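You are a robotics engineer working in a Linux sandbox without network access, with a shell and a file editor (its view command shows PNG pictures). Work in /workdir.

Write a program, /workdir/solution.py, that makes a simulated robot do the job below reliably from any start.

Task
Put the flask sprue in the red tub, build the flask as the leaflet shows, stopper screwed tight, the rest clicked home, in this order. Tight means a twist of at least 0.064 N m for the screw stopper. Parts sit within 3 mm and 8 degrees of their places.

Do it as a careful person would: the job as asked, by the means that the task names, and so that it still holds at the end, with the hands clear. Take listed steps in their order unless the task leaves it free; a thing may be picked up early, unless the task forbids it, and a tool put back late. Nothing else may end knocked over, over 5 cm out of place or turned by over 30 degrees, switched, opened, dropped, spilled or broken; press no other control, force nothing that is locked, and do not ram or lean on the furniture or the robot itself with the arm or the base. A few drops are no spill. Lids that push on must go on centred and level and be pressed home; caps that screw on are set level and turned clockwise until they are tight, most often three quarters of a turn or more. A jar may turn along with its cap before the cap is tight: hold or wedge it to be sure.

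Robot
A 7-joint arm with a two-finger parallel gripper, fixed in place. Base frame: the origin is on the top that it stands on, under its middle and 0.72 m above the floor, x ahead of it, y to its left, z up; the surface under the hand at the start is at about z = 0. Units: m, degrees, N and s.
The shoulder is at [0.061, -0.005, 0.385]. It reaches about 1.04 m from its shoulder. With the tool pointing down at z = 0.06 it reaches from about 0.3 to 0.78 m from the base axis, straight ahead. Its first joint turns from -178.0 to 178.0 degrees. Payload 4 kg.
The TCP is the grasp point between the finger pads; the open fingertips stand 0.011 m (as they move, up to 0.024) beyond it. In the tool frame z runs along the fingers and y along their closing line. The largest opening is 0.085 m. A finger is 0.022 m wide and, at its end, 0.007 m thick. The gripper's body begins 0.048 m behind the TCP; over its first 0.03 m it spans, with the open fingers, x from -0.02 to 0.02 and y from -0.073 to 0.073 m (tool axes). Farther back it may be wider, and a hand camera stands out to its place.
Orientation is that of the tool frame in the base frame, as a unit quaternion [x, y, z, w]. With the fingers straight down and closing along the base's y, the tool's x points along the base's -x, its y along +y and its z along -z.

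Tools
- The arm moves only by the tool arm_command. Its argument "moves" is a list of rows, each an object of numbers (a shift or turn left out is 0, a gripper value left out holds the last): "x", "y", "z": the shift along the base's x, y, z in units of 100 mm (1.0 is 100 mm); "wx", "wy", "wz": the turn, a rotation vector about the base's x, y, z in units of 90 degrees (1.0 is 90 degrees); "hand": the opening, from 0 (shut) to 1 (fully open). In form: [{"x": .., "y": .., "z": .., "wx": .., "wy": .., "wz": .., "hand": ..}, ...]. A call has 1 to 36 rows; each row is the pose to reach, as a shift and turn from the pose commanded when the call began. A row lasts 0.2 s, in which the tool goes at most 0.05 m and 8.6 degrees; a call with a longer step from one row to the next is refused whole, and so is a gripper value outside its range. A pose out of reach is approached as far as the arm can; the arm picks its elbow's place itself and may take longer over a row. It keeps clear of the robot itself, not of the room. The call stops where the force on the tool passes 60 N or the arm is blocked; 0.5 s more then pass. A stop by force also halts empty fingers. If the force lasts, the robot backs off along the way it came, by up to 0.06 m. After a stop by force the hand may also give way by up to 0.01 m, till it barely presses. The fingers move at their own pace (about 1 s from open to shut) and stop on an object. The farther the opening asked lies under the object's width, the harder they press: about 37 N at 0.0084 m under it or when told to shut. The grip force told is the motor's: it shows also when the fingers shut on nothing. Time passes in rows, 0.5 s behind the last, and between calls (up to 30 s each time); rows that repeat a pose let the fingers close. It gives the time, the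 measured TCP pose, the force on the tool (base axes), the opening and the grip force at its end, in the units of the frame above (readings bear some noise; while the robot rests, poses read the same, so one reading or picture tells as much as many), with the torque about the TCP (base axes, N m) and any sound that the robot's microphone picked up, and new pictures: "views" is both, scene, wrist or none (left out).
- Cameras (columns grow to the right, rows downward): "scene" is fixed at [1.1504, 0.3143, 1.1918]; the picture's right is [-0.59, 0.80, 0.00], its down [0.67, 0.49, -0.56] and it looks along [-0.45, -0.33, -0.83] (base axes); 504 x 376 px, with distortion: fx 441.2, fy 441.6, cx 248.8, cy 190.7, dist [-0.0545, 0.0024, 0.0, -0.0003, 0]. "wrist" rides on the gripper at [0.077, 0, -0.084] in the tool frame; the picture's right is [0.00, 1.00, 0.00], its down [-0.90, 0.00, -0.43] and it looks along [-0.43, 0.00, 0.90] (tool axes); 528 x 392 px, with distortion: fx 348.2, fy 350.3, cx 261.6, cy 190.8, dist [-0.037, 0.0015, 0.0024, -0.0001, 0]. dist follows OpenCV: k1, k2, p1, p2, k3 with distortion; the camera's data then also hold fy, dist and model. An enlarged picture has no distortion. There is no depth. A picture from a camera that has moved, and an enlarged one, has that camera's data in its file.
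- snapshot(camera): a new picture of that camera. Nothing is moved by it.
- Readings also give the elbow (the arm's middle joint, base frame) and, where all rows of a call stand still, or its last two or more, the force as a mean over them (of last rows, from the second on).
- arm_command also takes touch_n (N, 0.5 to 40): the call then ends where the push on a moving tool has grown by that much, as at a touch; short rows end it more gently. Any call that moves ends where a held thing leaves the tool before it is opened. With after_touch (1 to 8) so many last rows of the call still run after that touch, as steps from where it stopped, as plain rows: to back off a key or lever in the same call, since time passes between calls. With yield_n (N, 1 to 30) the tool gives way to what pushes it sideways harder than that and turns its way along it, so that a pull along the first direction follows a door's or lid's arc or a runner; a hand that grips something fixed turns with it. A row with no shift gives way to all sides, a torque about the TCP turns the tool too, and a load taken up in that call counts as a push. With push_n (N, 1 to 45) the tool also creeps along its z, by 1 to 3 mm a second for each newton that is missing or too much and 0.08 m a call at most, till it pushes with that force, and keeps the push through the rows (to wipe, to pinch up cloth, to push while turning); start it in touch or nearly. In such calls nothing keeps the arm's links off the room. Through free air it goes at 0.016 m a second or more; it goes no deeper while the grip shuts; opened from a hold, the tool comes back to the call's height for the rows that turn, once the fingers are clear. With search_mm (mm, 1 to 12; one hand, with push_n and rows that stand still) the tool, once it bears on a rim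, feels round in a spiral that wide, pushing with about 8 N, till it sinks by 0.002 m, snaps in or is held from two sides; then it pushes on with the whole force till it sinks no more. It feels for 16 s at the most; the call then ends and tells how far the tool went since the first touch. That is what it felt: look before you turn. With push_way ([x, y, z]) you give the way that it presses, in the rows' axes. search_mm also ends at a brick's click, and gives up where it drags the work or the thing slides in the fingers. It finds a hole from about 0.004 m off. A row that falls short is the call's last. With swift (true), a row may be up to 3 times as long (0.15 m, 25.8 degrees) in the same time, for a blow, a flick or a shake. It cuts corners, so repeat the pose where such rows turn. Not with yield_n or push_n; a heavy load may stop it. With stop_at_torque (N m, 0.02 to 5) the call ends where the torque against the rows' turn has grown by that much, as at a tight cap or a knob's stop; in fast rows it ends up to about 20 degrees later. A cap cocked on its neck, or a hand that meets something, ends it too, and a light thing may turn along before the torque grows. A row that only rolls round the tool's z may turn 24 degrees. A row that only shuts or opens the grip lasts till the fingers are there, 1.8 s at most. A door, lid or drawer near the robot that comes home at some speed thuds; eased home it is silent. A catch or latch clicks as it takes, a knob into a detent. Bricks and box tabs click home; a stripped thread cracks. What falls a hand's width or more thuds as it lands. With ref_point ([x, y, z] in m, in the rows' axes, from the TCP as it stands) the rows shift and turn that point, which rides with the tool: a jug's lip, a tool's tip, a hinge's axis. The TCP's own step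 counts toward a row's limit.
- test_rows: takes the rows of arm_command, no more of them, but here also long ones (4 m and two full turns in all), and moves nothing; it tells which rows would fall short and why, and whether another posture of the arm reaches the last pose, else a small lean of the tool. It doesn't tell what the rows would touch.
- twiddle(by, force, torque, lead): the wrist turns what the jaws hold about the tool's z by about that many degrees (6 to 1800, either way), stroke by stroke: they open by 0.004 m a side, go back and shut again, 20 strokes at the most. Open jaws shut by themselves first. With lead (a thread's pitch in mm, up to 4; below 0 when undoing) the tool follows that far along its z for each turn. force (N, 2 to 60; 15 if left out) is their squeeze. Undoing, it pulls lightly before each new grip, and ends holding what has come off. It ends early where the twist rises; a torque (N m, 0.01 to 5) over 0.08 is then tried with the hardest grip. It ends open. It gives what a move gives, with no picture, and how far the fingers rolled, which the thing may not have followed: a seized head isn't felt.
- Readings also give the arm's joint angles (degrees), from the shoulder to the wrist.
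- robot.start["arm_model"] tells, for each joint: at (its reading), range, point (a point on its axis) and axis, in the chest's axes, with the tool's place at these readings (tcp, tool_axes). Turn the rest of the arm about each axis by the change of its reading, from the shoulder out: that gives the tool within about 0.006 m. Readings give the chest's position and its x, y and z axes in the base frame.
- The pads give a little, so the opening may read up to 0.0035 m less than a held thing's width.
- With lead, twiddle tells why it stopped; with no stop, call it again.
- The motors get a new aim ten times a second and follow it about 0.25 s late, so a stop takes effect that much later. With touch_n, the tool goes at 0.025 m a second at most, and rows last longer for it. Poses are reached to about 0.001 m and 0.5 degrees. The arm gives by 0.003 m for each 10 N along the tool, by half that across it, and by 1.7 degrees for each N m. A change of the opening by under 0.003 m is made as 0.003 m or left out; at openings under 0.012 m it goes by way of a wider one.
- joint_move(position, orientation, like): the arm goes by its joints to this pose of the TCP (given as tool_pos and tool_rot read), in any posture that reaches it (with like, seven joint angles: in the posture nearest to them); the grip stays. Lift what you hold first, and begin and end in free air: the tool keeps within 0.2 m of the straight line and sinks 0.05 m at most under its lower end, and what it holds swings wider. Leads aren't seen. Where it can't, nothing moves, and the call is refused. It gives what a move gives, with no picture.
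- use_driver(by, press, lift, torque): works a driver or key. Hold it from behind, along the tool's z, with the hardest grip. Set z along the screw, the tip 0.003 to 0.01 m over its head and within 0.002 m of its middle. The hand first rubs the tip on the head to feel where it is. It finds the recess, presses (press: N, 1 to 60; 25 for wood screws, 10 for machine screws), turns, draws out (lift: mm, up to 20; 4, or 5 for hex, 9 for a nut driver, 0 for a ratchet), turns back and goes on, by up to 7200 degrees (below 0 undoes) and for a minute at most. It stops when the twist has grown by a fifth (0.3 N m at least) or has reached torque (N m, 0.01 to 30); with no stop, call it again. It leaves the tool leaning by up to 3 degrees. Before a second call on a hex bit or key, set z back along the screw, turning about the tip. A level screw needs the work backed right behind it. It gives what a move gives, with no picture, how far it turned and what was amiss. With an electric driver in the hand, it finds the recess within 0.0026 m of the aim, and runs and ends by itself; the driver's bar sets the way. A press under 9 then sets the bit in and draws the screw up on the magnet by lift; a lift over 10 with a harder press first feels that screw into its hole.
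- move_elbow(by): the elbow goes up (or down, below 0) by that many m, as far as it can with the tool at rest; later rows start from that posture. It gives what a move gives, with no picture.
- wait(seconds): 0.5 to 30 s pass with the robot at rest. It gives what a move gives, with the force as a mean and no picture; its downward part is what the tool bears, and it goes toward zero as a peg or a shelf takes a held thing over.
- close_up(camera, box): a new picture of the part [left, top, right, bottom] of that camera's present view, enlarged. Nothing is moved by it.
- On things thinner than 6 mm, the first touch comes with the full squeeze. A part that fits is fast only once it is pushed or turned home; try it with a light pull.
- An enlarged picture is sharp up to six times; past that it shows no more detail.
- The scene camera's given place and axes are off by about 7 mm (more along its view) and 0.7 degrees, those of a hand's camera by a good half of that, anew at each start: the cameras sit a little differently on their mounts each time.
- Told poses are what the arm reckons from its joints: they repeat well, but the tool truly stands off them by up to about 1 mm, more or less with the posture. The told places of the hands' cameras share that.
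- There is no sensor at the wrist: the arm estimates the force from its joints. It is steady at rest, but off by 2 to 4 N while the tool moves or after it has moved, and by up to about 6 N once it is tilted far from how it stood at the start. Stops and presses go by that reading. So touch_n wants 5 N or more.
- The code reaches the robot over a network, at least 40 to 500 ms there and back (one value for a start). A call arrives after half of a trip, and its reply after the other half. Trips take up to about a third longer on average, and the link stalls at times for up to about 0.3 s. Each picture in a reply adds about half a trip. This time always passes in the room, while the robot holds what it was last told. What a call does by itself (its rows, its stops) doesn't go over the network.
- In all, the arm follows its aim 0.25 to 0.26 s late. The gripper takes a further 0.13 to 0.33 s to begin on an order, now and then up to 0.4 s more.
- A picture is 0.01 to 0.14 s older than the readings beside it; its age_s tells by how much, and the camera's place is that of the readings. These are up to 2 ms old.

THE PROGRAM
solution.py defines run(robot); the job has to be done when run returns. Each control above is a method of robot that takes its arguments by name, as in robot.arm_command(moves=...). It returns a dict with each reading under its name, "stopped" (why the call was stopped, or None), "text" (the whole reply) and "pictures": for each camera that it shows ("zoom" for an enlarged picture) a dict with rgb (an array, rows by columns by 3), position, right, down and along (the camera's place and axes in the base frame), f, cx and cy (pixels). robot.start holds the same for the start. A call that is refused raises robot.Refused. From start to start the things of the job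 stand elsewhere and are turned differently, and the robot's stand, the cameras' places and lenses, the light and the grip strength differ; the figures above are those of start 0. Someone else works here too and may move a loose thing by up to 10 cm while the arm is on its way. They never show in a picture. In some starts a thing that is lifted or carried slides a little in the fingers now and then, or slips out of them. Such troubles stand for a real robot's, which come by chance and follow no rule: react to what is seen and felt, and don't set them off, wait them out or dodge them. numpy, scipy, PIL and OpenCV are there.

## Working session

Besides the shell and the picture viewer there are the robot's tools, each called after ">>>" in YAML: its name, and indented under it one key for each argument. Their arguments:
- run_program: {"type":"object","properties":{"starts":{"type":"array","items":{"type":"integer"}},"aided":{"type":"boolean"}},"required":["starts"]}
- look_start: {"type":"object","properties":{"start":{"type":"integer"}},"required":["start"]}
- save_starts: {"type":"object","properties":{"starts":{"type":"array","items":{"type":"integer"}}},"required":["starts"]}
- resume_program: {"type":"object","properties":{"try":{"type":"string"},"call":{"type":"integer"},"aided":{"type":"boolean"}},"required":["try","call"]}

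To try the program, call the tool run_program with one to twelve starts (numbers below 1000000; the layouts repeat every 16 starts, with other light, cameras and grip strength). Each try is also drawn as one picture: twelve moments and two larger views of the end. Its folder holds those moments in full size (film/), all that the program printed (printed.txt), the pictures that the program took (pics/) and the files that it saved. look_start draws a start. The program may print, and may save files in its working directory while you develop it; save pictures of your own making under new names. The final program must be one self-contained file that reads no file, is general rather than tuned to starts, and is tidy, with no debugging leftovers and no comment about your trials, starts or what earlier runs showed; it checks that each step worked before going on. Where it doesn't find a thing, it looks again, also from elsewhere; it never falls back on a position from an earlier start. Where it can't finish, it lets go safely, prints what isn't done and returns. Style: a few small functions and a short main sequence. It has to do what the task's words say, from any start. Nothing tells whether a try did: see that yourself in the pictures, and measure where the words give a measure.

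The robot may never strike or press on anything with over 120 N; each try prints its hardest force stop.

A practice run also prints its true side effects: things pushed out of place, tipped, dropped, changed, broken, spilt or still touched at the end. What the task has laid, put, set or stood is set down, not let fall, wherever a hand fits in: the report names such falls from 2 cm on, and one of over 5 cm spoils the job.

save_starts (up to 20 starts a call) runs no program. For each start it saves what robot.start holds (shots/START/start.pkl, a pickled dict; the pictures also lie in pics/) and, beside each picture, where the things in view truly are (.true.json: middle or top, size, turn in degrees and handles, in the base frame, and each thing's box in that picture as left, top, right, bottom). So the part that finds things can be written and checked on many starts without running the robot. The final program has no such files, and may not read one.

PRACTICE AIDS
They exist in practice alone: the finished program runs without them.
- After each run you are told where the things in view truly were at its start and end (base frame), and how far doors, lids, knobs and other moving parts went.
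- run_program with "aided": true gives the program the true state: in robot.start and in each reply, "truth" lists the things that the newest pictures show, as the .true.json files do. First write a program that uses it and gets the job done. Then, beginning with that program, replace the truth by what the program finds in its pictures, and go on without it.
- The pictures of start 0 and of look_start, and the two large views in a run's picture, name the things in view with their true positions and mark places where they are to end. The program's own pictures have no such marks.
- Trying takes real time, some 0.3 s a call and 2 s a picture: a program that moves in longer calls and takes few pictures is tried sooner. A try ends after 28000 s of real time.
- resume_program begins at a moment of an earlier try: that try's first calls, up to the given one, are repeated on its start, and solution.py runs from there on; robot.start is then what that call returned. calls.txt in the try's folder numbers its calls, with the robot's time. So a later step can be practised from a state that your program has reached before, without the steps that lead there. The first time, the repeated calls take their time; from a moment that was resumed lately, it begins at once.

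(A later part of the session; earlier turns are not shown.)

```bash
cd /workdir; cat src/50_handle.py
```

```text
# ---------------------------------------------------------------- handling parts

class Bench:
    """What is known of the table, at whose middle the fixed camera looks: where the things are and which parts are built in."""

    def __init__(self, robot):
        position, along = (np.array(robot.start["pictures"]["scene"][key]) for key in ("position", "along"))
        self.middle = position - along * position[2] / along[2]
        self.table = hull(self.middle + 0.12 * ROUND)
        self.things, self.built, self.may_lie = {}, [], {"shell"}
        self.surveyed, self.sprue = False, "fast"

    def loose(self):
        return ["sprue"] * (self.sprue == "loose") + [name for name in ORDER if name not in self.built]

    def require(self, *names):
        for name in names:
            if name not in self.things:
                raise Trouble(f"the {name} was not found")

    def handle_yaw(self):
        """The leaflet shows the handle towards the fixture's edge that is on the reader's right."""
        edge = self.things["fixture"].yaw
        return edge + 90 * round((self.things["leaflet"].yaw + 90 - edge) / 90)

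    def obstacles_for(self, name, but):
        """The obstacles, with the flask as high as it will be when this part's turn comes."""
        flask = Thing(self.things["fixture"].at + 0.014 * UP, self.handle_yaw())
        index = list(PARTS).index(name)
        return np.vstack([obstacles(self.things, but), columns("foot" if index < 4 else "liner" if index < 7 else "shell", flask)])


def draw_in(arm, bench):
    """Bring the hand over the table and stand the upper arm upright, from where the arm can take any posture."""
    arm.move(np.r_[arm.position[:2], 0.42])
    swing = bearing(bench.middle - SHOULDER)
    twist = (arm.joints[0] + arm.joints[2] - swing) / 2
    arm.swing(np.array([swing + twist, 0.0, twist, 105.0, 0.0, 75.0, arm.joints[6]]))


def survey(arm, bench):
    """Look over the whole table for the loose things, from more places if one is missing, and closely at those in doubt."""
    things, views = bench.things, []
    for count in range(1, 19):
        travel(arm, *next_station(bench.table, views, obstacles(things)), obstacles(things), 0.085)
        views.append(arm.look())
        if count > 2 and "fixture" not in things:
            with contextlib.suppress(Trouble):
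                things.update({name: calibrate(arm, thing) for name, thing in find_fittings(views, bench.table, ["fixture"]).items()})
        views = [view.remount(arm.mount) for view in views]
        if not bench.surveyed:
            bench.table = find_table(views, bench.middle, things.get("fixture"))
        if count in (10, 14, 18):
            things.update(find_fittings(views, bench.table, ["tub", "leaflet"]))
            for name in bench.loose():
                things.pop(name, None)
            scores = find_parts(views, bench.table, bench.loose(), things, bench.may_lie if count < 18 else PARTS)
            if all(name in things for name in [*FITTINGS, *bench.loose()]):
                break
    bench.require(*FITTINGS)
    bench.surveyed = True
    for name, score in scores.items():
        if name == "shell" and things[name].upright:
            things[name] = Thing(things[name].at, find_handle(views, things[name])[0])
        elif name != "shell" and (score < 0.8 or name in bench.may_lie or not things[name].upright):
            try:
                look_for(arm, bench, name)
            except Trouble:
                if score < 0.7:
                    del things[name]


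def look_for(arm, bench, name):
    """Find the part again near where it was and see how it rests: in a wide picture, then in a close one."""
    part, things = PARTS[name], bench.things
    if not things[name].upright:
        bench.may_lie.add(name)
    travel(arm, *vantage(things[name].point(part.height / 2), 0.17 + part.height / 2, obstacles(things)), obstacles(things), 0.085)
    for size in (1.0, max(2 * part.radius, part.height) + 0.05):
        spot = things[name].point(part.height / 2)
        if not find_parts([arm.look(spot, size)], hull(spot + 0.01 * ROUND), [name], things, bench.may_lie):
            raise Trouble(f"the {name} is not where it was")


def locate(arm, name, thing, within=0.01):
    """Where the part is exactly, from a close look at where it should be."""
    part = PARTS[name]
    view = arm.look(thing.point(part.tip), 2 * part.radius + 0.04)
    found, sharp = fit([view], part.section, thing, on_table(part, thing, within))
    if sharp < part.sharp or np.linalg.norm(found.point(part.tip) - thing.point(part.tip)) > 1.3 * within:
        raise Trouble(f"the {name} is not where it was")
    return found


def check_grip(arm):
    if not arm.gripping() or abs(arm.opening - PARTS[arm.holding].width) > 0.005:
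        raise Trouble(f"the {arm.holding} is not held")


def pick_up(arm, bench, name, yaw, lean):
    part, things = PARTS[name], bench.things
    above = (max(0.04, part.height - part.tip + 0.015) if things[name].upright else 0.065) * UP
    position, axes = grip_pose(part, things[name], yaw, lean)
    bench.may_lie.add(name)
    travel(arm, position + above, axes, obstacles(things), part.opening)
    things[name] = locate(arm, name, things[name])
    position, axes = grip_pose(part, things[name], yaw, lean)
    arm.settle(position + above - 0.005 * UP, axes)
    arm.move(position, axes, step=0.005, touch_n=9)
    if arm.position[2] > position[2] + 0.002:
        raise Trouble(f"the fingers met something on their way to the {name}")
    if things[name].upright:
        things[name] = locate(arm, name, things[name], within=0.004)
    arm.move(*grip_pose(part, things[name], yaw, lean))
    arm.grip(max(part.width - (0.009 if part.height > 0.1 else 0.005), 0.0))
    arm.holding, arm.hold = name, things.pop(name).seen_from(arm.position, arm.axes)
    arm.hold.at[1] -= arm.hold.point(part.tip)[1] + part.aside
    arm.rise(0.03, step=0.008)
    check_grip(arm)


def measure_hold(arm):
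    """See how the part sits in the fingers now."""
    part, thing = PARTS[arm.holding], arm.hold.carried_to(arm.position, arm.axes)
    view = arm.look(thing.point(part.tip), 2 * part.radius + 0.03)
    (_, unmoved), (found, sharp) = (fit([view], part.section, thing, shifts(*(by * arm.axes.T[::2]))) for by in (0.001, 0.007))
    if sharp > max(part.sharp, 1.4 * unmoved):
        arm.hold = found.seen_from(arm.position, arm.axes)


def measure_droop(arm):
    """See whether a long part that is held across its end has swung round in the fingers."""
    part, view = PARTS[arm.holding], arm.look()
    slides = np.array(shifts(*(arm.axes @ [x, 0, z] for x, z in itertools.product(np.linspace(-0.004, 0.004, 5), repeat=2))))

    def swung(by):
        hold = twisted(arm.hold, part.tip + 0.004, *turns([0, np.radians(by), 0]))
        return edge_scores(view, part.section, hold.carried_to(arm.position, arm.axes), slides, 2.0).max() + 0.05 * (by == 0), hold

    arm.hold = max(map(swung, range(-30, 31, 6)), key=lambda pair: pair[0])[1]


def underside(arm):
    """The height of the held part's underside, whichever way up it is."""
    held = arm.hold.carried_to(arm.position, arm.axes)
    return held.at[2] - (0.0 if held.upright else resting(PARTS[arm.holding], np.zeros(3), held.axes).at[2])


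def lower(arm, height):
    """Lower the held part until it bears on something, or is a little under this height."""
    arm.rise(min(height - 0.003 - underside(arm), 0.0), step=0.004, touch_n=6)


def let_go(arm, bench):
    name, place = arm.holding, arm.hold.carried_to(arm.position, arm.axes)
    arm.grip(PARTS[name].opening)
    bench.things[name], arm.holding = Thing(place.at, place.yaw), None
    arm.rise(0.05, step=0.015)


def put_down(arm, bench, place):
    """Set the held part on the table. One that hangs askew in the fingers meets it early, with its edge."""
    name = arm.holding
    position, axes = carrying(arm.hold, place)
    travel(arm, position + 0.035 * UP, axes, obstacles(bench.things))
    check_grip(arm)
    if PARTS[name].height > 0.1 and abs(arm.hold.axes[2, 2]) < 0.3:
        measure_droop(arm)
        position, axes = carrying(arm.hold, place)
        arm.move(position + 0.025 * UP, axes, step=0.01)
    lower(arm, -0.012)
    if underside(arm) > 0.005 + 0.25 * PARTS[name].radius:
        raise Trouble(f"something is in the way of the {name}")
    let_go(arm, bench)
    bench.things[name] = place
    look_for(arm, bench, name)


def make_room(arm, bench, name, spared=()):
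    """Move the parts that keep the hand from this one, but not those spared; returns the grips that are then free."""
    things = bench.things

    def grips_without(*names):
        return grips(name, things[name], obstacles(things, but=[name, *names]))

    while not grips_without():
        near = {other: np.linalg.norm(things[other].at - things[name].point(PARTS[name].tip)) for other in bench.loose()
                if other in things and other not in (name, *spared)}
        near = [other for other in sorted(near, key=near.get) if near[other] < 0.3]
        if not grips_without(*near):
            raise Trouble(f"the hand cannot get at the {name}")
        spared = (*spared, max(near, key=lambda other: len(grips_without(other))))
        stage(arm, bench, spared[-1], (*spared, name))
    return grips_without()


def stage(arm, bench, name, spared=()):
    """Set the part down where the hand can take it from above; elsewhere than now if it is in the way of those spared."""
    part, things = PARTS[name], bench.things
    for _, *grip in make_room(arm, bench, name, spared):
        hold = things[name].seen_from(*grip_pose(part, things[name], *grip))
        blocks = bench.obstacles_for(name, but=[] if spared else [name])
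        place = free_place(name, hold, bench.table, blocks, near=[things[name].at, things["fixture"].at])
        if place:
            pick_up(arm, bench, name, *grip)
            return put_down(arm, bench, place)
    raise Trouble(f"there is no free place for the {name}")


def clear_fixture(arm, bench):
    """Move the parts that the hand could not get at beside the finished flask."""
    for index, name in enumerate(bench.loose()):
        if name in bench.things:
            thing, blocks = bench.things[name], bench.obstacles_for(name, but=bench.loose()[:index + 1])
            near = np.linalg.norm(thing.at - bench.things["fixture"].at) < 0.1 + PARTS[name].radius
            if near and PARTS[name].height > 0.04 or not any(grip[0] > 0.6 * ENOUGH for grip in grips(name, thing, blocks)):
                stage(arm, bench, name)


def fetch(arm, bench, name, *goal):
    """Take the part from straight above, with a grip that also suits the goal, if there is one."""
    for _ in range(5):
        if name == "shell" and bench.things[name].upright:
            measure_shell(arm, bench, PARTS[name].height)
        free, *grip = best_grip(PARTS[name], [bench.things[name], *goal], obstacles(bench.things, but=[name]))
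        if free > 0.6 * ENOUGH and bench.things[name].upright:
            return pick_up(arm, bench, name, *grip)
        stage(arm, bench, name)
    raise Trouble(f"the hand cannot get at the {name}")
```

```bash
cd /workdir; cat src/60_job.py; cat dev/trace.py; cat dev/log.sh dev/tr.sh dev/ed.py
```

```text
# ---------------------------------------------------------------- the sprue

def look_round(arm, bench, thing, top, size):
    """Two close views of a standing thing from opposite sides, with the open fingers well over its top."""
    views, swing = [], bearing(thing.at - SHOULDER)
    first = 90 if wrap(yaw_and_lean(arm.axes)[0] - swing) > 0 else -90
    for yaw in (first, -first):
        travel(arm, np.r_[thing.at[:2], top + 0.05], attitude(swing + yaw), obstacles(bench.things), 0.085)
        views.append(arm.look(np.r_[thing.at[:2], top], size))
    return views


def measure_shell(arm, bench, top):
    """Find the standing shell's axis and handle."""
    shell = bench.things["shell"]
    views = look_round(arm, bench, shell, top, 0.16)
    shell, sharp = fit(views, PARTS["shell"].section, shell, on_table(PARTS["shell"], shell, 0.012))
    yaw, clear = find_handle(views, shell)
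    if sharp < PARTS["shell"].sharp or clear < 0.2:
        raise Trouble("the shell is not where it was")
    bench.things["shell"] = Thing(shell.at, yaw)


def pry_pose(shell, towards, side):
    """Fingers astride the sprue's post, leaning so that their ends bear on the shell's rim; also that point of the rim."""
    axes = attitude(towards, 25) if side > 0 else attitude(towards + 180, -25)
    rim = shell.point(0.195) + 0.019 * heading(towards)
    return rim - axes @ [0.006 * side, 0.0, 0.0244], axes, rim


def pry_sprue(arm, bench, towards, side):
    """Grip the sprue by its post and lever it out over the shell's rim."""
    shell = bench.things["shell"]
    position, axes, rim = pry_pose(shell, towards, side)
    travel(arm, position + 0.07 * UP, axes, obstacles(bench.things), 0.022)
    locate(arm, "shell", shell, within=0.003)
    arm.move(position + 0.008 * UP, axes, step=0.005, touch_n=9)
    locate(arm, "shell", shell, within=0.003)
    arm.move(position + 0.008 * UP, axes)
    arm.grip(0.014)
    arm.rise(-0.02, step=0.002, touch_n=10)
    if not arm.stopped or abs(arm.position[2] - position[2]) > 0.005:
        raise Trouble("the fingers did not find the shell's rim")
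    arm.rise(-0.003, step=0.002)
    arm.grip(0.0)
    if not arm.gripping():
        raise Trouble("the sprue's post is not between the fingers")
    arm.heard.clear()
    lever = turn(np.cross(UP, heading(towards)), 1.5)
    for _ in range(8):
        if bench.sprue == "fast":
            arm.move(rim + lever @ (arm.position - rim), lever @ arm.axes, step=0.002)
            bench.sprue = "loose" if arm.has_heard("pop") else "fast"
    if bench.sprue == "fast":
        raise Trouble("the sprue did not come loose")
    arm.holding, arm.hold = "sprue", Thing(shell.point(0.1845)).seen_from(arm.position, arm.axes)
    arm.rise(0.03, step=0.005)


def look_at_tub(arm, bench):
    """A picture from over the tub; from other sides too if it is not where it was."""
    things = bench.things
    for yaw in (0, 75, -75, 0):
        spot = things["tub"].at
        travel(arm, spot + 0.3 * UP, attitude(bearing(spot - SHOULDER) + yaw, 5), obstacles(things), 0.085)
        view = arm.look()
        found = find_fittings([view], hull(spot + 0.01 * ROUND), ["tub"])
        things.update(found)
        if found and np.linalg.norm(things["tub"].at - spot) < 0.02:
            return view
    raise Trouble("the tub is not where it was")


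def sprue_in_tub(arm, bench):
    view, tub = look_at_tub(arm, bench), bench.things["tub"]
    floor = tub.at + level_grid((-0.056, -0.056), (0.056, 0.056), 0.015, cell=0.001) @ tub.axes.T
    return (view.sample(view.tones[..., 1], floor) < -0.1).sum() > 100


def put_in_tub(arm, bench):
    """Set the held sprue down on the floor of the tub, the same way up as it is now."""
    things, held = bench.things, arm.hold.carried_to(arm.position, arm.axes)
    look_at_tub(arm, bench)
    spots = things["tub"].at + level_grid((-0.02, -0.02), (0.03, 0.03), 0.004, cell=0.02).reshape(-1, 3) @ things["tub"].axes.T
    blocks = obstacles(things, but=["tub"])
    poses = [(spot, carrying(arm.hold, resting(PARTS["sprue"], spot, turn(UP, yaw) @ held.axes))) for spot in spots for yaw in range(0, 360, 15)]
    position, axes = max(poses, key=lambda pair: ease(pair[1], 0.03, blocks) - 0.15 * np.linalg.norm(pair[0] - things["tub"].at))[1]
    travel(arm, position + 0.07 * UP, axes, obstacles(things))
    check_grip(arm)
    arm.move(position + 0.015 * UP, axes, step=0.005, touch_n=8)
    lower(arm, -0.005)
    if underside(arm) > 0.025:
        raise Trouble("the sprue did not reach the tub's floor")
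    arm.grip(0.03)
    arm.holding = None
    arm.rise(0.07, step=0.015)


def take_sprue(arm, bench):
    """Pry along the sprue's crossbar, which runs towards the handle, so that the fingertips go down beside it."""
    bench.require("shell")
    for _ in range(3):
        if bench.things["shell"].upright:
            measure_shell(arm, bench, 0.248)
            shell, blocks = bench.things["shell"], obstacles(bench.things, but=["shell"])
            free, *way = max((ease(pry_pose(shell, *way)[:2], 0.016, blocks), *way)
                             for way in itertools.product((shell.yaw, shell.yaw + 180), (1, -1)))
            if free > ENOUGH:
                return pry_sprue(arm, bench, *way)
        stage(arm, bench, "shell")
    raise Trouble("the hand cannot get at the sprue")


def remove_sprue(arm, bench):
    """A sprue that fell and is neither on the table nor in the tub is under the shell or back in its neck."""
    if "sprue" in bench.things:
        pick_up(arm, bench, "sprue", *make_room(arm, bench, "sprue")[0][1:])
    elif bench.sprue == "fast":
        take_sprue(arm, bench)
    elif not arm.holding and not sprue_in_tub(arm, bench):
        stage(arm, bench, "shell", ["sprue"])
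        take_sprue(arm, bench)
    if arm.holding:
        put_in_tub(arm, bench)
    if not sprue_in_tub(arm, bench):
        raise Trouble("the sprue is not in the tub")
    bench.sprue = "in the tub"


# ---------------------------------------------------------------- building

def measure_part(arm, bench, name):
    """Find the part that was just put on the flask; returns how far it stands over its seat."""
    part, thing = PARTS[name], bench.things[name]
    views = look_round(arm, bench, thing, thing.at[2] + part.height, 2 * part.radius + 0.03)
    thing, sharp = fit(views, part.section, thing, shifts(*(0.005 * np.eye(3))))
    if sharp < part.sharp:
        bench.built.remove(name)
        del bench.things[name]
        raise Trouble(f"the {name} is not on the flask")
    bench.things[name] = Thing(thing.at, bench.things[name].yaw)
    return thing.at[2] - part.seat


def push_home(arm, part):
    """Push the part down, harder each time if it is to click and has not, then ease off."""
    for force in part.snap * np.array([1.0, 1.4, 1.8]) if part.snap else [8.0]:
        if not arm.has_heard("snap"):
            arm.push(min(float(force), 42.0), rows=8)
    arm.push(2, rows=5)


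def press(arm, bench, name):
    """Press the part down with the fingertips."""
    part, thing = PARTS[name], bench.things[name]
    reach = part.height + fingertip(part.press)
    travel(arm, thing.at + (reach + 0.03) * UP, attitude(yaw_and_lean(arm.axes)[0]), obstacles(bench.things))
    arm.grip(part.press)
    arm.rise(part.seat - 0.002 + reach - arm.position[2], step=0.003, touch_n=6)
    push_home(arm, part)
    bench.things[name] = Thing(np.r_[thing.at[:2], max(arm.position[2] - reach, part.seat)], thing.yaw)
    arm.rise(0.04)


def set_on(arm, bench, name, place):
    """Lower the held part into the flask, feeling for the way in if it bears on a rim."""
    part = PARTS[name]
    position, axes = carrying(arm.hold, place)
    above = (part.entry + 0.008 - place.at[2]) * UP
    travel(arm, position + above, axes, obstacles(bench.things))
    check_grip(arm)
    measure_hold(arm)
    position, axes = carrying(arm.hold, place)
    arm.settle(position + above, axes)
    for slid in (0.0025, 0.0025, 0.008, 0.008):
        lower(arm, part.release)
        if underside(arm) < part.release + slid or not arm.gripping():
            return
        arm.push(8, rows=3, search_mm=4)
        arm.push(2, rows=3)
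        if underside(arm) > part.release + slid:
            arm.move(np.r_[position[:2], arm.position[2] + 0.002], step=0.002)
    raise Trouble(f"the {name} does not go in")


def put_on(arm, bench, name, place):
    """Bring the part to the flask and let go of it there."""
    part = PARTS[name]
    if name == "shell":
        fetch(arm, bench, name, place)
    else:
        fetch(arm, bench, name)
        place = best_turn(part, arm.hold, place.at, obstacles(bench.things, but=["fixture", *bench.built]))[1]
    set_on(arm, bench, name, place)
    if part.snap and part.release == part.seat and arm.gripping():
        push_home(arm, part)
    let_go(arm, bench)


def add_part(arm, bench, name):
    """Put the part on the flask, press it home and see that it is. One that fell and is not on the table may be on the flask."""
    part, things = PARTS[name], bench.things
    if name not in bench.built:
        base = things["foot" if name == "shell" else bench.built[-1] if bench.built else "fixture"]
        place = Thing(np.r_[base.at[:2], part.release], bench.handle_yaw())
        arm.heard.clear()
        if name in things:
            put_on(arm, bench, name, place)
        things.setdefault(name, place)
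        bench.built.append(name)
    for _ in range(3):
        if part.press is not None and not arm.has_heard("snap"):
            press(arm, bench, name)
        home = measure_part(arm, bench, name) < 0.002 + (name == "stopper") * (part.release - part.seat)
        if home and (arm.has_heard("snap") or not part.snap):
            return
    if not home:
        raise Trouble(f"the {name} is not home")
    print(f"The {name} is down on its seat, but no click was heard.")


def grip_flask(arm, bench, tip, width, yaw):
    """Grip the flask on its axis, with the fingertips at this height."""
    position = np.r_[bench.things["shell"].at[:2], tip + fingertip(width)]
    axes = attitude(bearing(position - SHOULDER) + yaw)
    travel(arm, position + 0.045 * UP, axes, obstacles(bench.things), width + 0.014)
    arm.settle(position, axes)


def roll(arm, by, **options):
    arm.follow([(arm.position, turn(UP, angle) @ arm.axes) for angle in np.linspace(0, by, int(abs(by) / 2.5) + 2)[1:]], **options)


def tighten(arm, bench):
    """One stroke on the stopper, under a push that wedges the flask in its nest; true if the twist ended it early."""
    part = PARTS["stopper"]
    grip_flask(arm, bench, part.seat + 0.0125, part.width, 40)
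    arm.grip(part.width - 0.009)
    arm.push(10, rows=3)
    before = yaw_and_lean(arm.axes)[0]
    roll(arm, -80, push_n=10, push_way=[0, 0, -1], stop_at_torque=0.2)
    stuck = "torque" in (arm.stopped or "") and wrap(before - yaw_and_lean(arm.axes)[0]) < 15
    arm.push(2, rows=3)
    arm.grip(part.opening)
    arm.rise(0.04)
    return stuck


def screw_stopper(arm, bench):
    """Screw the stopper down until it twice withstands far more than the twist asked, or takes the flask along."""
    part, things = PARTS["stopper"], bench.things
    add_part(arm, bench, "stopper")
    if things["stopper"].at[2] > part.seat + 0.002:
        grip_flask(arm, bench, part.release + 0.0125, part.width, 60)
        arm.read(arm.robot.twiddle(by=660, force=15, torque=0.075, lead=3))
        arm.rise(0.03)
        things["stopper"] = Thing(np.r_[things["stopper"].at[:2], part.seat])
    measure_shell(arm, bench, part.seat + part.height)
    held = 0
    for _ in range(16):
        before, stuck = things["shell"].yaw, tighten(arm, bench)
        measure_shell(arm, bench, part.seat + part.height)
        held = held + 1 if stuck or wrap(before - things["shell"].yaw) > 4.0 else 0
        if held == 2:
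            break
    if held < 2 or measure_part(arm, bench, "stopper") > 0.002:
        raise Trouble("the stopper is not tight")


def align_handle(arm, bench):
    """Turn the flask in its nest until the handle points as the leaflet shows."""
    for _ in range(4):
        measure_shell(arm, bench, PARTS["stopper"].seat + PARTS["stopper"].height)
        off = wrap(bench.handle_yaw() - bench.things["shell"].yaw)
        if abs(off) < 3.0:
            return
        grip_flask(arm, bench, 0.1945, 0.062, -off / 2)
        arm.grip(0.053)
        roll(arm, off)
        arm.grip(0.076)
        arm.rise(0.05)
    raise Trouble("the handle does not point as the leaflet shows")


def recover(arm, bench):
    """Free the hand without dropping anything and lift it clear."""
    name = arm.holding
    if name and arm.gripping():
        arm.rise(0.04)
        place = free_place(name, arm.hold, bench.table, bench.obstacles_for(name, but=[]), [arm.position * [1, 1, 0]])
        if place:
            with contextlib.suppress(Trouble):
                return put_down(arm, bench, place)
    if arm.holding and arm.gripping():
        lower(arm, -0.012)
    arm.holding = None
    arm.grip(min(arm.opening + 0.008, 0.085))
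    arm.rise(0.05)


def attempt(step, arm, bench, *arguments):
    """Do the step; after a mishap, free the hand, look over the table and try again."""
    for left in (4, 3, 2, 1, 0):
        try:
            if (left < 4 or not bench.surveyed) and not arm.holding:
                survey(arm, bench)
            return step(arm, bench, *arguments)
        except (Trouble, arm.robot.Refused):
            if not (left and arm.holding == "sprue" and arm.gripping()):
                recover(arm, bench)
            if not left:
                raise


def run(robot):
    arm, bench = Arm(robot), Bench(robot)
    try:
        draw_in(arm, bench)
        attempt(remove_sprue, arm, bench)
        for name in ORDER:
            if name == "liner":
                attempt(clear_fixture, arm, bench)
            if name == "stopper":
                attempt(screw_stopper, arm, bench)
                attempt(align_handle, arm, bench)
            else:
                attempt(add_part, arm, bench, name)
    except (Trouble, robot.Refused) as trouble:
        print(f"Not finished: {trouble}. Not built in: {', '.join(bench.loose()) or 'nothing'}.")
    arm.rise(0.08)


import pickle, time, traceback, functools
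NAMES={'flask foot':'foot','liner cushion':'cushion','steel liner':'liner','rubber collar':'collar','tea strainer':'strainer','small flask shell':'shell','neck gasket':'gasket','screw stopper':'stopper','stopper spring':'spring','pouring button':'button','inner cup':'inner cup','flask cup':'cup','red tub':'tub','leaflet':'leaflet','flask sprue':'sprue'}
RAW={}; STATE={'n':0,'t':0,'calls':0,'arm':None,'bench':None,'pic':0}; LOGF=open('log.txt','w')
def log(*a):
    print('%3d %4.0f'%(STATE['calls'],STATE['t']),*a,file=LOGF,flush=True)
def mm(v): return '('+' '.join('%.1f'%(x*1e3) for x in np.ravel(v))+')'
def fmt(v):
    if isinstance(v,Thing): return mm(v.at)+'y%.0f'%v.yaw+('t%.1f'%np.degrees(np.arccos(min(1,v.axes[2,2]))) if v.axes[2,2]<0.9999 else '')
    if isinstance(v,(float,np.floating)): return '%.4g'%v
    if isinstance(v,(tuple,list)): return '['+', '.join(fmt(x) for x in v[:4])+']'
    if isinstance(v,(str,int,np.integer,np.bool_)) or v is None: return str(v)
    return ''
def true(name):
    if name=='stopper' and 'shell' in RAW and 'stopper' in STATE['bench'].built: return true1(name)+' shell y%s'%RAW['shell']['yaw']
    return true1(name)
def true1(name):
    t=RAW.get(name)
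    if not t or 'centre' not in t: return ''
    c=np.array(t['centre'],float)
    if name in PARTS and t['tilt']<45: c=c-UP*PARTS[name].height/2-(0.0175*heading(t['yaw']) if name=='shell' else 0)
    return 'TRUE%s y%s t%s'%(mm(c),t['yaw'],t['tilt'])
def slide(call,r):
    arm=STATE['arm']; n=arm.holding if arm else None
    if 'tool_pos' not in r or not r.get('truth'): return
    t=next((t for t in r['truth'] if NAMES[t['name']]==n),None)
    if not n: STATE['in']=None
    if not t: return
    ax=Rotation.from_quat(r['tool_rot']).as_matrix(); c=(np.array(t['centre'])-r['tool_pos'])@ax; old=STATE.get('in')
    if old and old[0]==n and np.linalg.norm(c-old[1])>0.002: log('   ~SLIDE',n,call,'by(tool)',mm(c-old[1]),'by(base)',mm(ax@(c-old[1])),'tilt',old[2],t['tilt'],'z%.0f'%(t['centre'][2]*1e3),'w%.1f sq%.0f'%(r['grip_width']*1e3,r['finger_force']))
    if not old or old[0]!=n or np.linalg.norm(c-old[1])>0.002: STATE['in']=(n,c,t['tilt'])
class Spy:
    def __init__(s,robot): s._r=robot; s.start=robot.start; s.Refused=robot.Refused; s.note(robot.start)
    def note(s,r):
        for t in r.get('truth') or []: RAW[NAMES[t['name']]]=t
        STATE['t']=r.get('t',STATE['t'])
    def __getattr__(s,name):
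        def call(**kw):
            STATE['calls']+=1
            try: r=getattr(s._r,name)(**kw)
            except s.Refused as e: STATE['calls']-=1; log('   REFUSED',name,str(e)[:40],np.round(STATE['arm'].joints).astype(int),np.round(kw.get('like',0)).astype(int),mm(kw.get('position',0))); raise
            s.note(r); slide(name,r)
            if name not in('close_up','snapshot'):
                odd=[l[:130] for l in r['text'].split('\n') if not l.startswith(('t:','tool_','wrist_f','torque','grip_w','finger_f','joint','elbow','chest','mean f'))]
                if STATE['arm'] and STATE['arm'].holding and 'finger_force' in r and r['finger_force']<8 and r['grip_width']>STATE['arm'].asked+0.002 and r['grip_width']<PARTS.get(STATE['arm'].holding,PARTS['foot']).width+0.005: log('   ~SLACK',STATE['arm'].holding,r['finger_force'])
                odd=['touch' if 'as much as was asked' in l else l for l in odd]
                opts={k:v for k,v in kw.items() if k in('push_n','search_mm','by','stop_at_torque')}
                if odd or (opts and set(opts)!={'push_n'}) or opts.get('push_n',0)>10: log('     ',name[:3],opts or '',mm(r['tool_pos']),'F',r['wrist_force'],'w%.1f'%(r['grip_width']*1e3),*odd)
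            return r
        return call
def traced(name,what=None):
    f=globals()[name]
    @functools.wraps(f)
    def g(*a,**k):
        arm=STATE['arm']; held=arm.holding if arm else None
        if what=='head': log(name,*[fmt(x) for x in a if fmt(x)])
        try: r=f(*a,**k)
        except Trouble as e:
            if not getattr(e,'told',0): log('!! TROUBLE in',name,':',e,'w%.1f sq%.0f'%(arm.opening*1e3,arm.squeeze)); e.told=1
            raise
        if what!='head':
            n=next((x for x in a if isinstance(x,str)),what or held)
            log('  ',name,*[fmt(x) for x in a if fmt(x)],'->',fmt(r),'|',fmt(STATE['bench'].things.get(n)) if name in('measure_part','measure_shell','let_go','put_down','look_for') else '',fmt(arm.hold.carried_to(arm.position,arm.axes))+' w%.1f sq%.0f'%(arm.opening*1e3,arm.squeeze) if arm.holding else '',true(n))
        return r
    globals()[name]=g
_fit=fit
def fit(views,section,thing,freedoms):
    r=_fit(views,section,thing,freedoms)
    if not STATE.get('quiet'):
        STATE['pic']+=1; n=next(k for k,p in PARTS.items() if p.section is section)
        log('      fit#%d'%STATE['pic'],n,'moved',mm(r[0].at-thing.at),'sharp %.2f'%r[1])
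        pickle.dump(dict(views=[(v.picture,v.hand,v.mountv) for v in views],name=n,before=(thing.at,thing.axes),after=(r[0].at,r[0].axes),freedoms=freedoms,true=RAW.get(n)),open('fit%03d.pkl'%STATE['pic'],'wb'))
    return r
_look=Arm.look
def look(self,*a,**k):
    v=_look(self,*a,**k); v.hand=(self.position,self.axes,self.opening); v.mountv=self.mount; return v
Arm.look=look
_fp=find_parts
def find_parts(views,area,names,things,*a,**k):
    old={n:(t.at,t.axes) for n,t in things.items()}
    STATE['quiet']=1; r=_fp(views,area,names,things,*a,**k); STATE['quiet']=0; STATE['n']+=1
    pickle.dump(dict(views=[(v.picture,v.hand) for v in views],mount=STATE['arm'].mount,wood=STATE['arm'].wood,table=area,raw=RAW,names=names,things=old,fallen=list(a[0])),open('parts%d.pkl'%STATE['n'],'wb'))
    log('   found#%d'%STATE['n'],len(views),'views;',' '.join(n+(fmt(things[n])+'s%.2f'%r[n] if n in r else ' MISSING') for n in names if len(views)==1 or n not in r or n not in RAW or n=='shell' or r[n]<0.8 or not things[n].upright or np.hypot(*(things[n].at-RAW[n]['centre'])[:2])>0.003)); return r
_cal=calibrate
def calibrate(arm,f):
    r=_cal(arm,f); log('   calibrated',fmt(f),'->',fmt(r),'%.1f'%r.yaw,mm(arm.mount)); return r
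def dump(tag):
    b,a=STATE['bench'],STATE['arm']
    log('STATE',tag,repr(dict(things={n:(t.at.round(5).tolist(),t.axes.round(5).tolist()) for n,t in b.things.items()},built=b.built,table=b.table.round(3).tolist() if b.table is not None else None,mount=a.mount.round(6).tolist(),wood=a.wood.round(4).tolist(),extra={k:v for k,v in vars(b).items() if isinstance(v,(bool,set,str,float))})))
_ai=Arm.__init__; _bi=Bench.__init__
def ai(s,robot):
    if 'wrist' not in robot.start.get('pictures',{}): robot.start['pictures']={'wrist':robot.snapshot(camera='wrist')['pictures']['wrist'],'scene':robot.snapshot(camera='scene')['pictures']['scene']}
    _ai(s,robot); STATE['arm']=s
def bi(s,robot): _bi(s,robot); STATE['bench']=s
Arm.__init__=ai; Bench.__init__=bi
for n in ('survey','stage','add_part','remove_sprue','pry_sprue','put_in_tub','screw_stopper','pick_up','recover','align_handle'):
    if n in globals(): traced(n,'head')
for n,w in (('locate',None),('look_for',None),('measure_hold',None),('measure_droop',None),('put_down',None),('let_go',None),('measure_part',None),('measure_shell','shell'),('press',None),('set_on',None),('find_handle','shell'),('tighten','stopper'),('sprue_in_tub','sprue')):
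    if n in globals(): traced(n,w)
for n in ('add_part','remove_sprue'):
    def wrapd(f):
        def g(*a): dump(fmt(a[-1])); return f(*a)
        return g
    globals()[n]=wrapd(globals()[n])
def restore(robot,d):
    arm,bench=Arm(robot),Bench(robot); arm.mount=np.array(d['mount']); arm.wood=np.array(d['wood']) if 'wood' in d else None; bench.built=d['built']; bench.table=np.float32(d['table'])
    bench.things.update({n:Thing(a,axes=np.array(x)) for n,(a,x) in d['things'].items()}); vars(bench).update(d['extra']); return arm,bench
_run=run
def run(robot):
    try: (RESUME if 'RESUME' in globals() else _run)(Spy(robot))
    except Exception as e: log('' if isinstance(e,Trouble) else traceback.format_exc()[-1500:]); print(traceback.format_exc().strip().split('\n')[-1])
    log('END')
#!/bin/bash
# usage: log.sh [start] ; newest run of that start
d=$(ls -d /workdir/runs/*_start${1:-*} | tail -1); grep -v ' STATE ' $d/log.txt | cut -c1-${W:-220}
#!/bin/bash
for d in /workdir/runs/$1; do echo "== $(basename $d) $(grep CHAOS $d/log.txt | sed 's/ \+/ /g' | tr '\n' ';')"; grep -E 'TROUBLE|Traceback|Error' $d/log.txt | grep -v chaos | sed 's/!! TROUBLE in //; s/ \+/ /g' | cut -c1-110 | awk '{k=$3 $6 $7 $8; if (c[k]++<1) print}'; done
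def sub(p,*pairs):
    p='/workdir/src/'+p; s=open(p).read()
    for a,b in pairs:
        assert s.count(a)==1,(p,a,s.count(a)); s=s.replace(a,b)
    open(p,'w').write(s)
def cut(p,a,b,new):
    p='/workdir/src/'+p; s=open(p).read(); i=s.index(a); j=s.index(b,i) if b else len(s); open(p,'w').write(s[:i]+new+s[j:])
```

```bash
cd /workdir; W=200 dev/log.sh 92 | sed -n 1,200p | grep -n -E 'liner|TROUBLE|survey|recover|REFUSED|stopped' | head -60
```

```text
2:  2    4 survey
61:197  332 add_part liner
62:197  332 stage liner
63:197  332 pick_up liner 60 10
64:201  342       fit#15 liner moved (-0.1 0.6 0.0) sharp 0.22
65:201  342    locate liner (455.3 630.6 0.0)y0 -> (455.2 631.3 0.0)y0 |   TRUE(455.0 631.0 0.5) y34.0 t0
66:205  345       fit#16 liner moved (-0.2 -0.1 0.0) sharp 0.20
67:205  345    locate liner (455.2 631.3 0.0)y0 -> (455.1 631.2 0.0)y0 |   TRUE(455.0 631.0 0.5) y34.0 t0
70:218  364    found#4 1 views; liner(315.4 604.7 0.0)y61s1.13
71:219  364    found#5 1 views; liner(315.6 604.3 0.0)y61s1.27
72:219  364    look_for liner -> None | (315.6 604.3 0.0)y61  TRUE(315.0 604.0 0.5) y34.0 t0
74:219  364 pick_up liner 0 0
75:224  372       fit#17 liner moved (0.0 -0.1 0.0) sharp 0.26
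76:224  372    locate liner (315.6 604.3 0.0)y61 -> (315.6 604.2 0.0)y61 |   TRUE(315.0 604.0 0.5) y34.0 t0
77:228  376       fit#18 liner moved (0.2 0.4 0.0) sharp 0.25
78:228  376    locate liner (315.6 604.2 0.0)y61 -> (315.7 604.7 0.0)y61 |   TRUE(315.0 604.0 0.5) y34.0 t0
79:231  380       arm  (316.4 604.2 210.0) F [0.2, 0.4, -0.8] w29.1 stopped in row 4: the held thing left the tool; the commanded pose is now the measured one
80:231  380 !! TROUBLE in pick_up : the liner is not held w29.1 sq0
81:231  380 recover
82:233  382 survey
83:280  438    found#6 10 views; liner(-359.8 97.9 39.0)y52t90.0s0.84 shell(289.5 312.3 0.0)y61s0.91
85:280  438 !! TROUBLE in look_for : there is no free way for the arm w85.1 sq0
86:280  438 add_part liner
87:280  438 stage liner
88:280  438 pick_up liner -61 80
89:280  438 !! TROUBLE in pick_up : there is no free way for the arm w85.1 sq0
90:280  438 recover
91:282  465 survey
92:328  516    found#7 10 views; liner(-365.3 115.4 39.0)y43t90.0s0.88 shell(288.5 313.9 0.0)y61s0.95
94:328  516 !! TROUBLE in look_for : there is no free way for the arm w85.1 sq0
95:328  516 add_part liner
96:328  516 stage liner
97:328  516 pick_up liner -61 80
98:328  516 !! TROUBLE in pick_up : there is no free way for the arm w85.1 sq0
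99:328  516 recover
100:330  542 survey
101:376  593    found#8 10 views; liner(-358.4 96.2 39.0)y54t90.0s0.85 shell(288.1 313.4 0.0)y61s0.95
103:376  593 !! TROUBLE in look_for : there is no free way for the arm w85.1 sq0
104:376  593 add_part liner
105:376  593 stage liner
106:376  593 pick_up liner -61 80
107:376  593 !! TROUBLE in pick_up : there is no free way for the arm w85.1 sq0
108:376  593 recover
109:378  623 survey
110:427  677    found#9 10 views; liner(-359.6 95.8 39.0)y54t90.0s0.85 shell(288.3 313.3 0.0)y61s0.94
112:427  677 !! TROUBLE in look_for : there is no free way for the arm w85.1 sq0
113:427  677 add_part liner
114:427  677 stage liner
115:427  677 pick_up liner -61 80
116:427  677 !! TROUBLE in pick_up : there is no free way for the arm w85.1 sq0
117:427  677 recover
```

```bash
cd /workdir; W=200 dev/log.sh 95 | tail -40; W=200 dev/log.sh 85 | grep -n -B14 -A6 TROUBLE | head -60
```

```text
 69  123    found#3 1 views; button(348.4 18.0 0.0)y0s1.51
 69  123    look_for button -> None | (348.4 18.0 0.0)y0  TRUE(348.0 19.0 0.0) y-138.0 t0
 69  123 remove_sprue
 69  123 stage shell
 69  123 pick_up shell 119 -90
 73  128       fit#1 shell moved (0.1 0.2 0.0) sharp 0.32
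 73  128    locate shell (496.3 -219.3 48.0)y151t90.0 -> (496.4 -219.2 48.0)y151t90.0 |   TRUE(404.0 -185.0 40.0) y-119.0 t90
 84  146 prue
    stage(arm, bench, "shell")
    ~~~~~^^^^^^^^^^^^^^^^^^^^^
  File "solution.py", line 1494, in g
    try: r=f(*a,**k)
           ~^^^^^^^^
  File "solution.py", line 1081, in stage
    return put_down(arm, bench, place)
  File "solution.py", line 1494, in g
    try: r=f(*a,**k)
           ~^^^^^^^^
  File "solution.py", line 1043, in put_down
    measure_droop(arm)
    ~~~~~~~~~~~~~^^^^^
  File "solution.py", line 1494, in g
    try: r=f(*a,**k)
           ~^^^^^^^^
  File "solution.py", line 1015, in measure_droop
    arm.hold = max(map(swung, range(-30, 31, 6)), key=lambda pair: pair[0])[1]
               ~~~^^^^^^^^^^^^^^^^^^^^^^^^^^^^^^^^^^^^^^^^^^^^^^^^^^^^^^^^^
  File "solution.py", line 1013, in swung
    return edge_scores(view, part.section, hold.carried_to(arm.position, arm.axes), slides, 2.0).max() + 0.05 * (by == 0), hold
           ~~~~~~~~~~~^^^^^^^^^^^^^^^^^^^^^^^^^^^^^^^^^^^^^^^^^^^^^^^^^^^^^^^^^^^^^^^^^^^^^^^^^^
  File "solution.py", line 650, in edge_scores
    free = view.sample(view.free, (thing.at + points)[None])[0] > 0.99
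           ~~~~~~~~~~~^^^^^^^^^^^^^^^^^^^^^^^^^^^^^^^^^^^^^^
  File "solution.py", line 546, in sample
    return cv2.remap(image, self.project(points).astype(np.float32), None, cv2.INTER_LINEAR)
           ~~~~~~~~~^^^^^^^^^^^^^^^^^^^^^^^^^^^^^^^^^^^^^^^^^^^^^^^^^^^^^^^^^^^^^^^^^^^^^^^^
cv2.error: OpenCV(4.12.0) /io/opencv/modules/imgproc/src/imgwarp.cpp:1703: error: (-215:Assertion failed) !_map1.empty() in function 'remap'


 84  146 END
124-340  587    set_on collar (347.7 -111.1 189.5)y30 -> None |  (348.4 -111.1 189.4)y30 w10.7 sq17 TRUE(348.0 -111.0 190.0) y-27.0 t0
125-341  588    ~SLIDE collar arm_command by(tool) (0.5 -0.6 11.2) by(base) (0.7 0.3 -11.2) tilt 0 0 z183 w20.8 sq0
126-342  589    let_go -> None | (348.4 -111.1 189.4)y30  TRUE(348.0 -111.0 178.0) y-26.0 t0
127-350  603    press collar -> None |   TRUE(348.0 -111.0 178.0) y-26.0 t0
128-358  622       fit#30 collar moved (-0.5 -0.4 -0.8) sharp 0.28
129-358  622    measure_part collar -> -0.0008333 | (347.9 -111.5 177.2)y30  TRUE(348.0 -111.0 178.0) y-26.0 t0
130-358  622 add_part strainer
131-358  622 pick_up strainer 270 0
132-363  631       fit#31 strainer moved (0.1 -0.5 0.0) sharp 0.42
133-363  631    locate strainer (54.9 -326.7 0.0)y0 -> (55.0 -327.2 0.0)y0 |   TRUE(55.0 -327.0 0.5) y-20.0 t0
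134-367  636       fit#32 strainer moved (0.0 0.1 0.0) sharp 0.42
135-367  636    locate strainer (55.0 -327.2 0.0)y0 -> (55.0 -327.1 0.0)y0 |   TRUE(55.0 -327.0 0.5) y-20.0 t0
136-372  643    ~SLIDE strainer arm_command by(tool) (-19.4 -50.1 221.3) by(base) (49.1 19.1 -221.5) tilt 0 81 z17 w47.3 sq0
137-373  645 CHAOS drop strainer (55.1 -327.2 265.0)
138:373  645 !! TROUBLE in set_on : the arm was stopped on its way: chaos w33.3 sq0
139-373  645 recover
140-375  647 survey
141-419  703    found#12 10 views; strainer(107.2 -306.4 37.0)y119t180.0s1.06 shell(562.6 -122.2 0.0)y61s0.73
142-426  735    found#13 1 views; strainer(87.6 -315.7 14.2)y21t81.0s1.52
143-427  735    found#14 1 views; strainer(86.9 -314.5 14.2)y21t81.0s1.73
144-427  735    look_for strainer -> None | (86.9 -314.5 14.2)y21t81.0  TRUE(104.0 -308.0 17.0) y-56.0 t81
--
169-482  836    press strainer -> None |   TRUE(348.0 -112.0 161.5) y-1.0 t0
170-490  855       fit#38 strainer moved (-0.4 -0.2 0.1) sharp 0.35
171-490  855    measure_part strainer -> 0.000125 | (347.9 -111.8 161.6)y120  TRUE(348.0 -112.0 161.5) y-1.0 t0
172-490  855 add_part shell
173-498  874       fit#39 shell moved (-1.2 -1.5 0.0) sharp 0.17
174-498  874    find_handle [, ] (561.5 -123.7 0.0)y89 -> [87.22, 1.04] |   TRUE(561.7 -123.5 0.5) y89.0 t0
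175-498  874    measure_shell 0.195 -> None | (561.5 -123.7 0.0)y87  TRUE(561.7 -123.5 0.5) y89.0 t0
176-498  874 pick_up shell 285 0
177-502  881       fit#40 shell moved (0.3 0.0 0.0) sharp 0.20
178-502  881    locate shell (561.5 -123.7 0.0)y87 -> (561.8 -123.7 0.0)y87 |   TRUE(561.7 -123.5 0.5) y89.0 t0
179-506  885       fit#41 shell moved (0.0 0.1 0.0) sharp 0.21
180-506  885    locate shell (561.8 -123.7 0.0)y87 -> (561.8 -123.6 0.0)y87 |   TRUE(561.7 -123.5 0.5) y89.0 t0
181-511  894    ~SLIDE shell joint_move by(tool) (34.3 228.6 232.3) by(base) (-32.0 -229.9 -231.4) tilt 0 118 z105 w40.5 sq0
182-511  894       joi  (493.4 -126.0 448.1) F [0.9, -0.1, 1.0] w40.5 heard: thud stopped: the held thing left the tool; the commanded pose is now the measured one
183:511  894 !! TROUBLE in set_on : the arm was stopped on its way: the held thing left the tool; the commanded pose is now the measured one w40.5 sq0
184-511  894 recover
185-512  896       arm  (494.3 -125.4 447.1) F [1.1, 0.1, 0.2] w49.3 heard: thud
186-513  897 survey
187-556  950    found#17 10 views; shell MISSING
188-573  986    found#18 14 views; shell MISSING
189-593 1028    found#19 18 views; shell MISSING button(591.5 -52.7 16.0)y119t180.0s1.18 inner cup(585.4 -259.6 30.0)y119t180.0s1.26 cup(629.2 -301.5 0.0)y61s0.79
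--
192-599 1066    look_for inner cup -> None | (584.3 -258.8 0.0)y61  TRUE(585.0 -259.0 0.0) y-21.0 t0
193-603 1075    found#22 1 views; button(591.6 -53.4 0.0)y61s1.50
194-604 1075    found#23 1 views; button(591.6 -53.5 0.0)y61s1.73
195-604 1075    look_for button -> None | (591.6 -53.5 0.0)y61  TRUE(592.0 -53.0 0.0) y19.0 t0
196-608 1083    found#24 1 views; cup(628.9 -298.6 0.0)y0s1.33
197-609 1083    found#25 1 views; cup(629.2 -298.7 0.0)y0s1.40
198-609 1083    look_for cup -> None | (629.2 -298.7 0.0)y0  TRUE(630.0 -299.0 0.0) y113.0 t0
199-609 1083 add_part shell
200-616 1099       arm {'push_n': 26.0} (350.1 -111.2 209.0) F [-2.5, -0.3, 26.0] w44.0
201-617 1101       arm {'push_n': 36.4} (351.0 -112.2 208.7) F [-3.2, 0.3, 37.4] w44.7
202-618 1104       arm {'push_n': 42.0} (351.7 -111.9 208.6) F [-3.6, -0.1, 40.4] w45.2
203-619 1105       arm {'push_n': 2} (349.0 -110.4 210.2) F [0.6, -0.9, -0.2] w41.5 stopped in row 5: the held thing left the tool; the commanded pose is now the measured one
204-620 1106    press shell -> None |   TRUE(-66.0 -747.0 -680.0) y136.0 t90
205-628 1127       fit#42 shell moved (0.4 0.1 -3.3) sharp 0.05
206:628 1127 !! TROUBLE in measure_part : the shell is not on the flask w85.3 sq0
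207-628 1127 recover
```

```bash
cd /workdir; ls runs/064_start92 | head -80 | tr '\n' ' '; W=400 dev/log.sh 92 | sed -n 78,90p; ls runs | tail -20
```

```text
calls.txt film film.png fit001.pkl fit002.pkl fit003.pkl fit004.pkl fit005.pkl fit006.pkl fit007.pkl fit008.pkl fit009.pkl fit010.pkl fit011.pkl fit012.pkl fit013.pkl fit014.pkl fit015.pkl fit016.pkl fit017.pkl fit018.pkl log.txt parts1.pkl parts2.pkl parts3.pkl parts4.pkl parts5.pkl parts6.pkl parts7.pkl parts8.pkl parts9.pkl pics printed.txt solution.py 228  376    locate liner (315.6 604.2 0.0)y61 -> (315.7 604.7 0.0)y61 |   TRUE(315.0 604.0 0.5) y34.0 t0
231  380       arm  (316.4 604.2 210.0) F [0.2, 0.4, -0.8] w29.1 stopped in row 4: the held thing left the tool; the commanded pose is now the measured one
231  380 !! TROUBLE in pick_up : the liner is not held w29.1 sq0
231  380 recover
233  382 survey
280  438    found#6 10 views; liner(-359.8 97.9 39.0)y52t90.0s0.84 shell(289.5 312.3 0.0)y61s0.91
280  438    find_handle [, , , ] (289.5 312.3 0.0)y61 -> [16.25, 1.071] |   TRUE(287.0 313.8 0.5) y14.0 t0
280  438 !! TROUBLE in look_for : there is no free way for the arm w85.1 sq0
280  438 add_part liner
280  438 stage liner
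280  438 pick_up liner -61 80
280  438 !! TROUBLE in pick_up : there is no free way for the arm w85.1 sq0
280  438 recover
062_start73
062_start74
062_start75
062_start76
062_start77
062_start78
062_start79
063_start79
064_start80
064_start81
064_start82
064_start83
064_start85
064_start87
064_start88
064_start89
064_start92
064_start93
064_start94
064_start95
```

```bash
cd /workdir; cat dev/lay.py | head -80; cat dev/poseval.py
```

```text
import pickle,json,glob,sys
exec(open('/workdir/src/00_head.py').read()); exec(open('/workdir/src/10_geom.py').read()); exec(open('/workdir/src/30_plan.py').read()); exec(open('/workdir/dev/aided.py').read())
FIX={0:(.600,-.140),1:(.594,-.131),2:(.489,.257),3:(.49,.275),4:(.603,-.147),5:(.331,-.107),6:(.594,-.142),7:(.6,-.148),8:(.603,-.133),9:(.351,-.505),10:(.597,-.153),11:(.337,-.532),12:(.394,.465),13:(.600,-.140),14:(.601,.252),15:(.58,-.144)}
def layout(k):
    things={}
    for f in sorted(glob.glob(f'/workdir/shots/{k}/pics/*.true.json')):
        j=json.load(open(f)); absorb(j if isinstance(j,list) else j['things'],things)
    things['fixture']=Thing(np.r_[FIX[k],0.0],0); return things
def start(k): return pickle.load(open(f'/workdir/shots/{k}/start.pkl','rb'))
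class FakeArm:
    def __init__(s,hand,mount=np.zeros(6),wood=None): s.position,s.axes,s.opening=hand; s.mount=mount; s.wood=wood
def surveys():
    for f in sorted(glob.glob('/workdir/runs/*/survey.pkl')):
        d=pickle.load(open(f,'rb')); k=int(f.split('start')[1].split('/')[0]); th={}; absorb(list(d['raw'].values()),th); th['fixture']=Thing(np.r_[FIX[k%16],0.0],0)
        yield k,[View(p,FakeArm(h)) for p,h in d['views']],d['table'],th
exec(open('/workdir/src/40_see.py').read())
def overlay(view,section,thing,scale=2,mask=True):
    im=cv2.resize(view.rgb[:,:,::-1].astype('u1'),None,fx=scale,fy=scale,interpolation=cv2.INTER_CUBIC)
    P=outline(section,(view.origin-thing.at)@thing.axes)[0]@thing.axes.T+thing.at
    for u,v in view.project(P): cv2.circle(im,(int(((u+.5)*scale-.5)*8),int(((v+.5)*scale-.5)*8)),8,(255,0,255),-1,cv2.LINE_AA,3)
    if mask:
        cs,_=cv2.findContours(cv2.resize((view.free<.5).astype('u1'),None,fx=scale,fy=scale),cv2.RETR_LIST,cv2.CHAIN_APPROX_SIMPLE); cv2.drawContours(im,cs,-1,(0,255,0),1)
    return im
def sheet(ims,cols,name='/workdir/tmp/a.png',w=None):
    w=w or 1900//cols; ims=[cv2.resize(i,(w,int(w*ims[0].shape[0]/ims[0].shape[1])),interpolation=cv2.INTER_AREA) for i in ims]; ims+=[ims[0]*0]*(-len(ims)%cols)
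    cv2.imwrite(name,np.vstack([np.hstack(ims[i:i+cols]) for i in range(0,len(ims),cols)]))
exec(open('/workdir/src/45_find.py').read())
def plan_view(th,table=None,title='',extra=(),S=420):
    im=np.full((int(1.9*S),int(1.5*S),3),255,np.uint8); px=lambda p:(int((p[0]+.3)*S),int((.95-p[1])*S))
    if table is not None: cv2.fillPoly(im,[np.array([px(p) for p in table.reshape(-1,2)])],(179,222,245))
    for c in STAND: cv2.circle(im,px(c),int(c[2]*S),(150,150,150),-1)
    for n,t in th.items():
        if n=='sprue': continue
        for c in columns(n,t): cv2.circle(im,px(c),max(1,int(c[2]*S)),{'leaflet':(220,220,220),'tub':(0,0,255),'fixture':(0,0,0),'shell':(200,200,0)}.get(n,(255,80,80)),-1)
    for n,t in th.items(): cv2.putText(im,n,px(t.at),0,.4,(0,110,0),1,cv2.LINE_AA)
    for r in (.32,.66): cv2.circle(im,px((.06,0)),int(r*S),(100,100,100),1)
    for p in extra: cv2.circle(im,px(p),3,(255,0,255),-1)
    cv2.putText(im,title,(10,30),0,1,(0,0,0),2); return im
def load_fit(run,n):
    d=pickle.load(open(glob.glob(f'/workdir/runs/{run:03d}_start*' if isinstance(run,int) else f'/workdir/runs/{run}')[0]+'/fit%03d.pkl'%n,'rb'))
    d['views']=[View(p,FakeArm(h,m)) for p,h,m in d['views']]
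    for k in('before','after'): d[k]=Thing(d[k][0],axes=d[k][1])
    return d
def raw2(v): return cv2.resize(v.rgb[:,:,::-1].astype('u1'),None,fx=2,fy=2,interpolation=cv2.INTER_CUBIC)
def load_parts(f):
    d=pickle.load(open(f,'rb')); wood=d.get('wood')
    if wood is None: wood=np.median([wood_tone(tones(cv2.GaussianBlur(p['rgb'].astype('f4'),(0,0),.7))) for p,h in d['views']],axis=0)
    d['wood']=wood; d['views']=[View(p,FakeArm(h,d['mount'],wood)) for p,h in d['views']]
    d['true']={}; absorb(list(d['raw'].values()),d['true']); d['things']={n:Thing(a,axes=x) for n,(a,x) in d['things'].items()}; return d
exec(open('/workdir/dev/lay.py').read())
from multiprocessing import Pool
cv2.setNumThreads(1)
names=sys.argv[1].split(',')
def one(f):
    try: d=load_parts(f)
    except Exception: return []
    if len(d['views'])<9: return []
    vs=d['views']; tr=d['true']; out=[]
    for n in d['names']:
        if n not in tr or n=='shell' or (names!=['all'] and n not in names): continue
        S=sightings(vs,d['table'],n,False,[]); e=lambda t:np.linalg.norm((t.at-tr[n].at)[:2])
        s,err=max([(s,e(t)) for s,t in S if e(t)<0.04],default=(0,1))
        bad=max([s for s,t in S if e(t)>=0.04 and not any(covers(o,x,t.point(.01)) for o,x in {**tr,**d['things']}.items() if o not in(n,'sprue'))],default=0)
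        out.append((n,s,err,bad,f.split('/')[3]))
    return out
if __name__=='__main__':
    fs=[f for g in sys.argv[2:] for f in sorted(glob.glob(f'/workdir/runs/{g}'))]
    R=[x for r in Pool(2).map(one,fs) for x in r]
    for n in PARTS:
        A=[x for x in R if x[0]==n]
        if A: print(n,len(A),'low',[('%.2f'%x[1],x[4][-6:]) for x in sorted(A,key=lambda x:x[1])[:3]],'med %.2f'%np.median([x[1] for x in A]),'err',[('%.0f'%(x[2]*1e3),x[4][-6:]) for x in sorted(A,key=lambda x:-x[2])[:3]],'false',[('%.2f'%x[3],x[4][-6:]) for x in sorted(A,key=lambda x:-x[3])[:2]])
```

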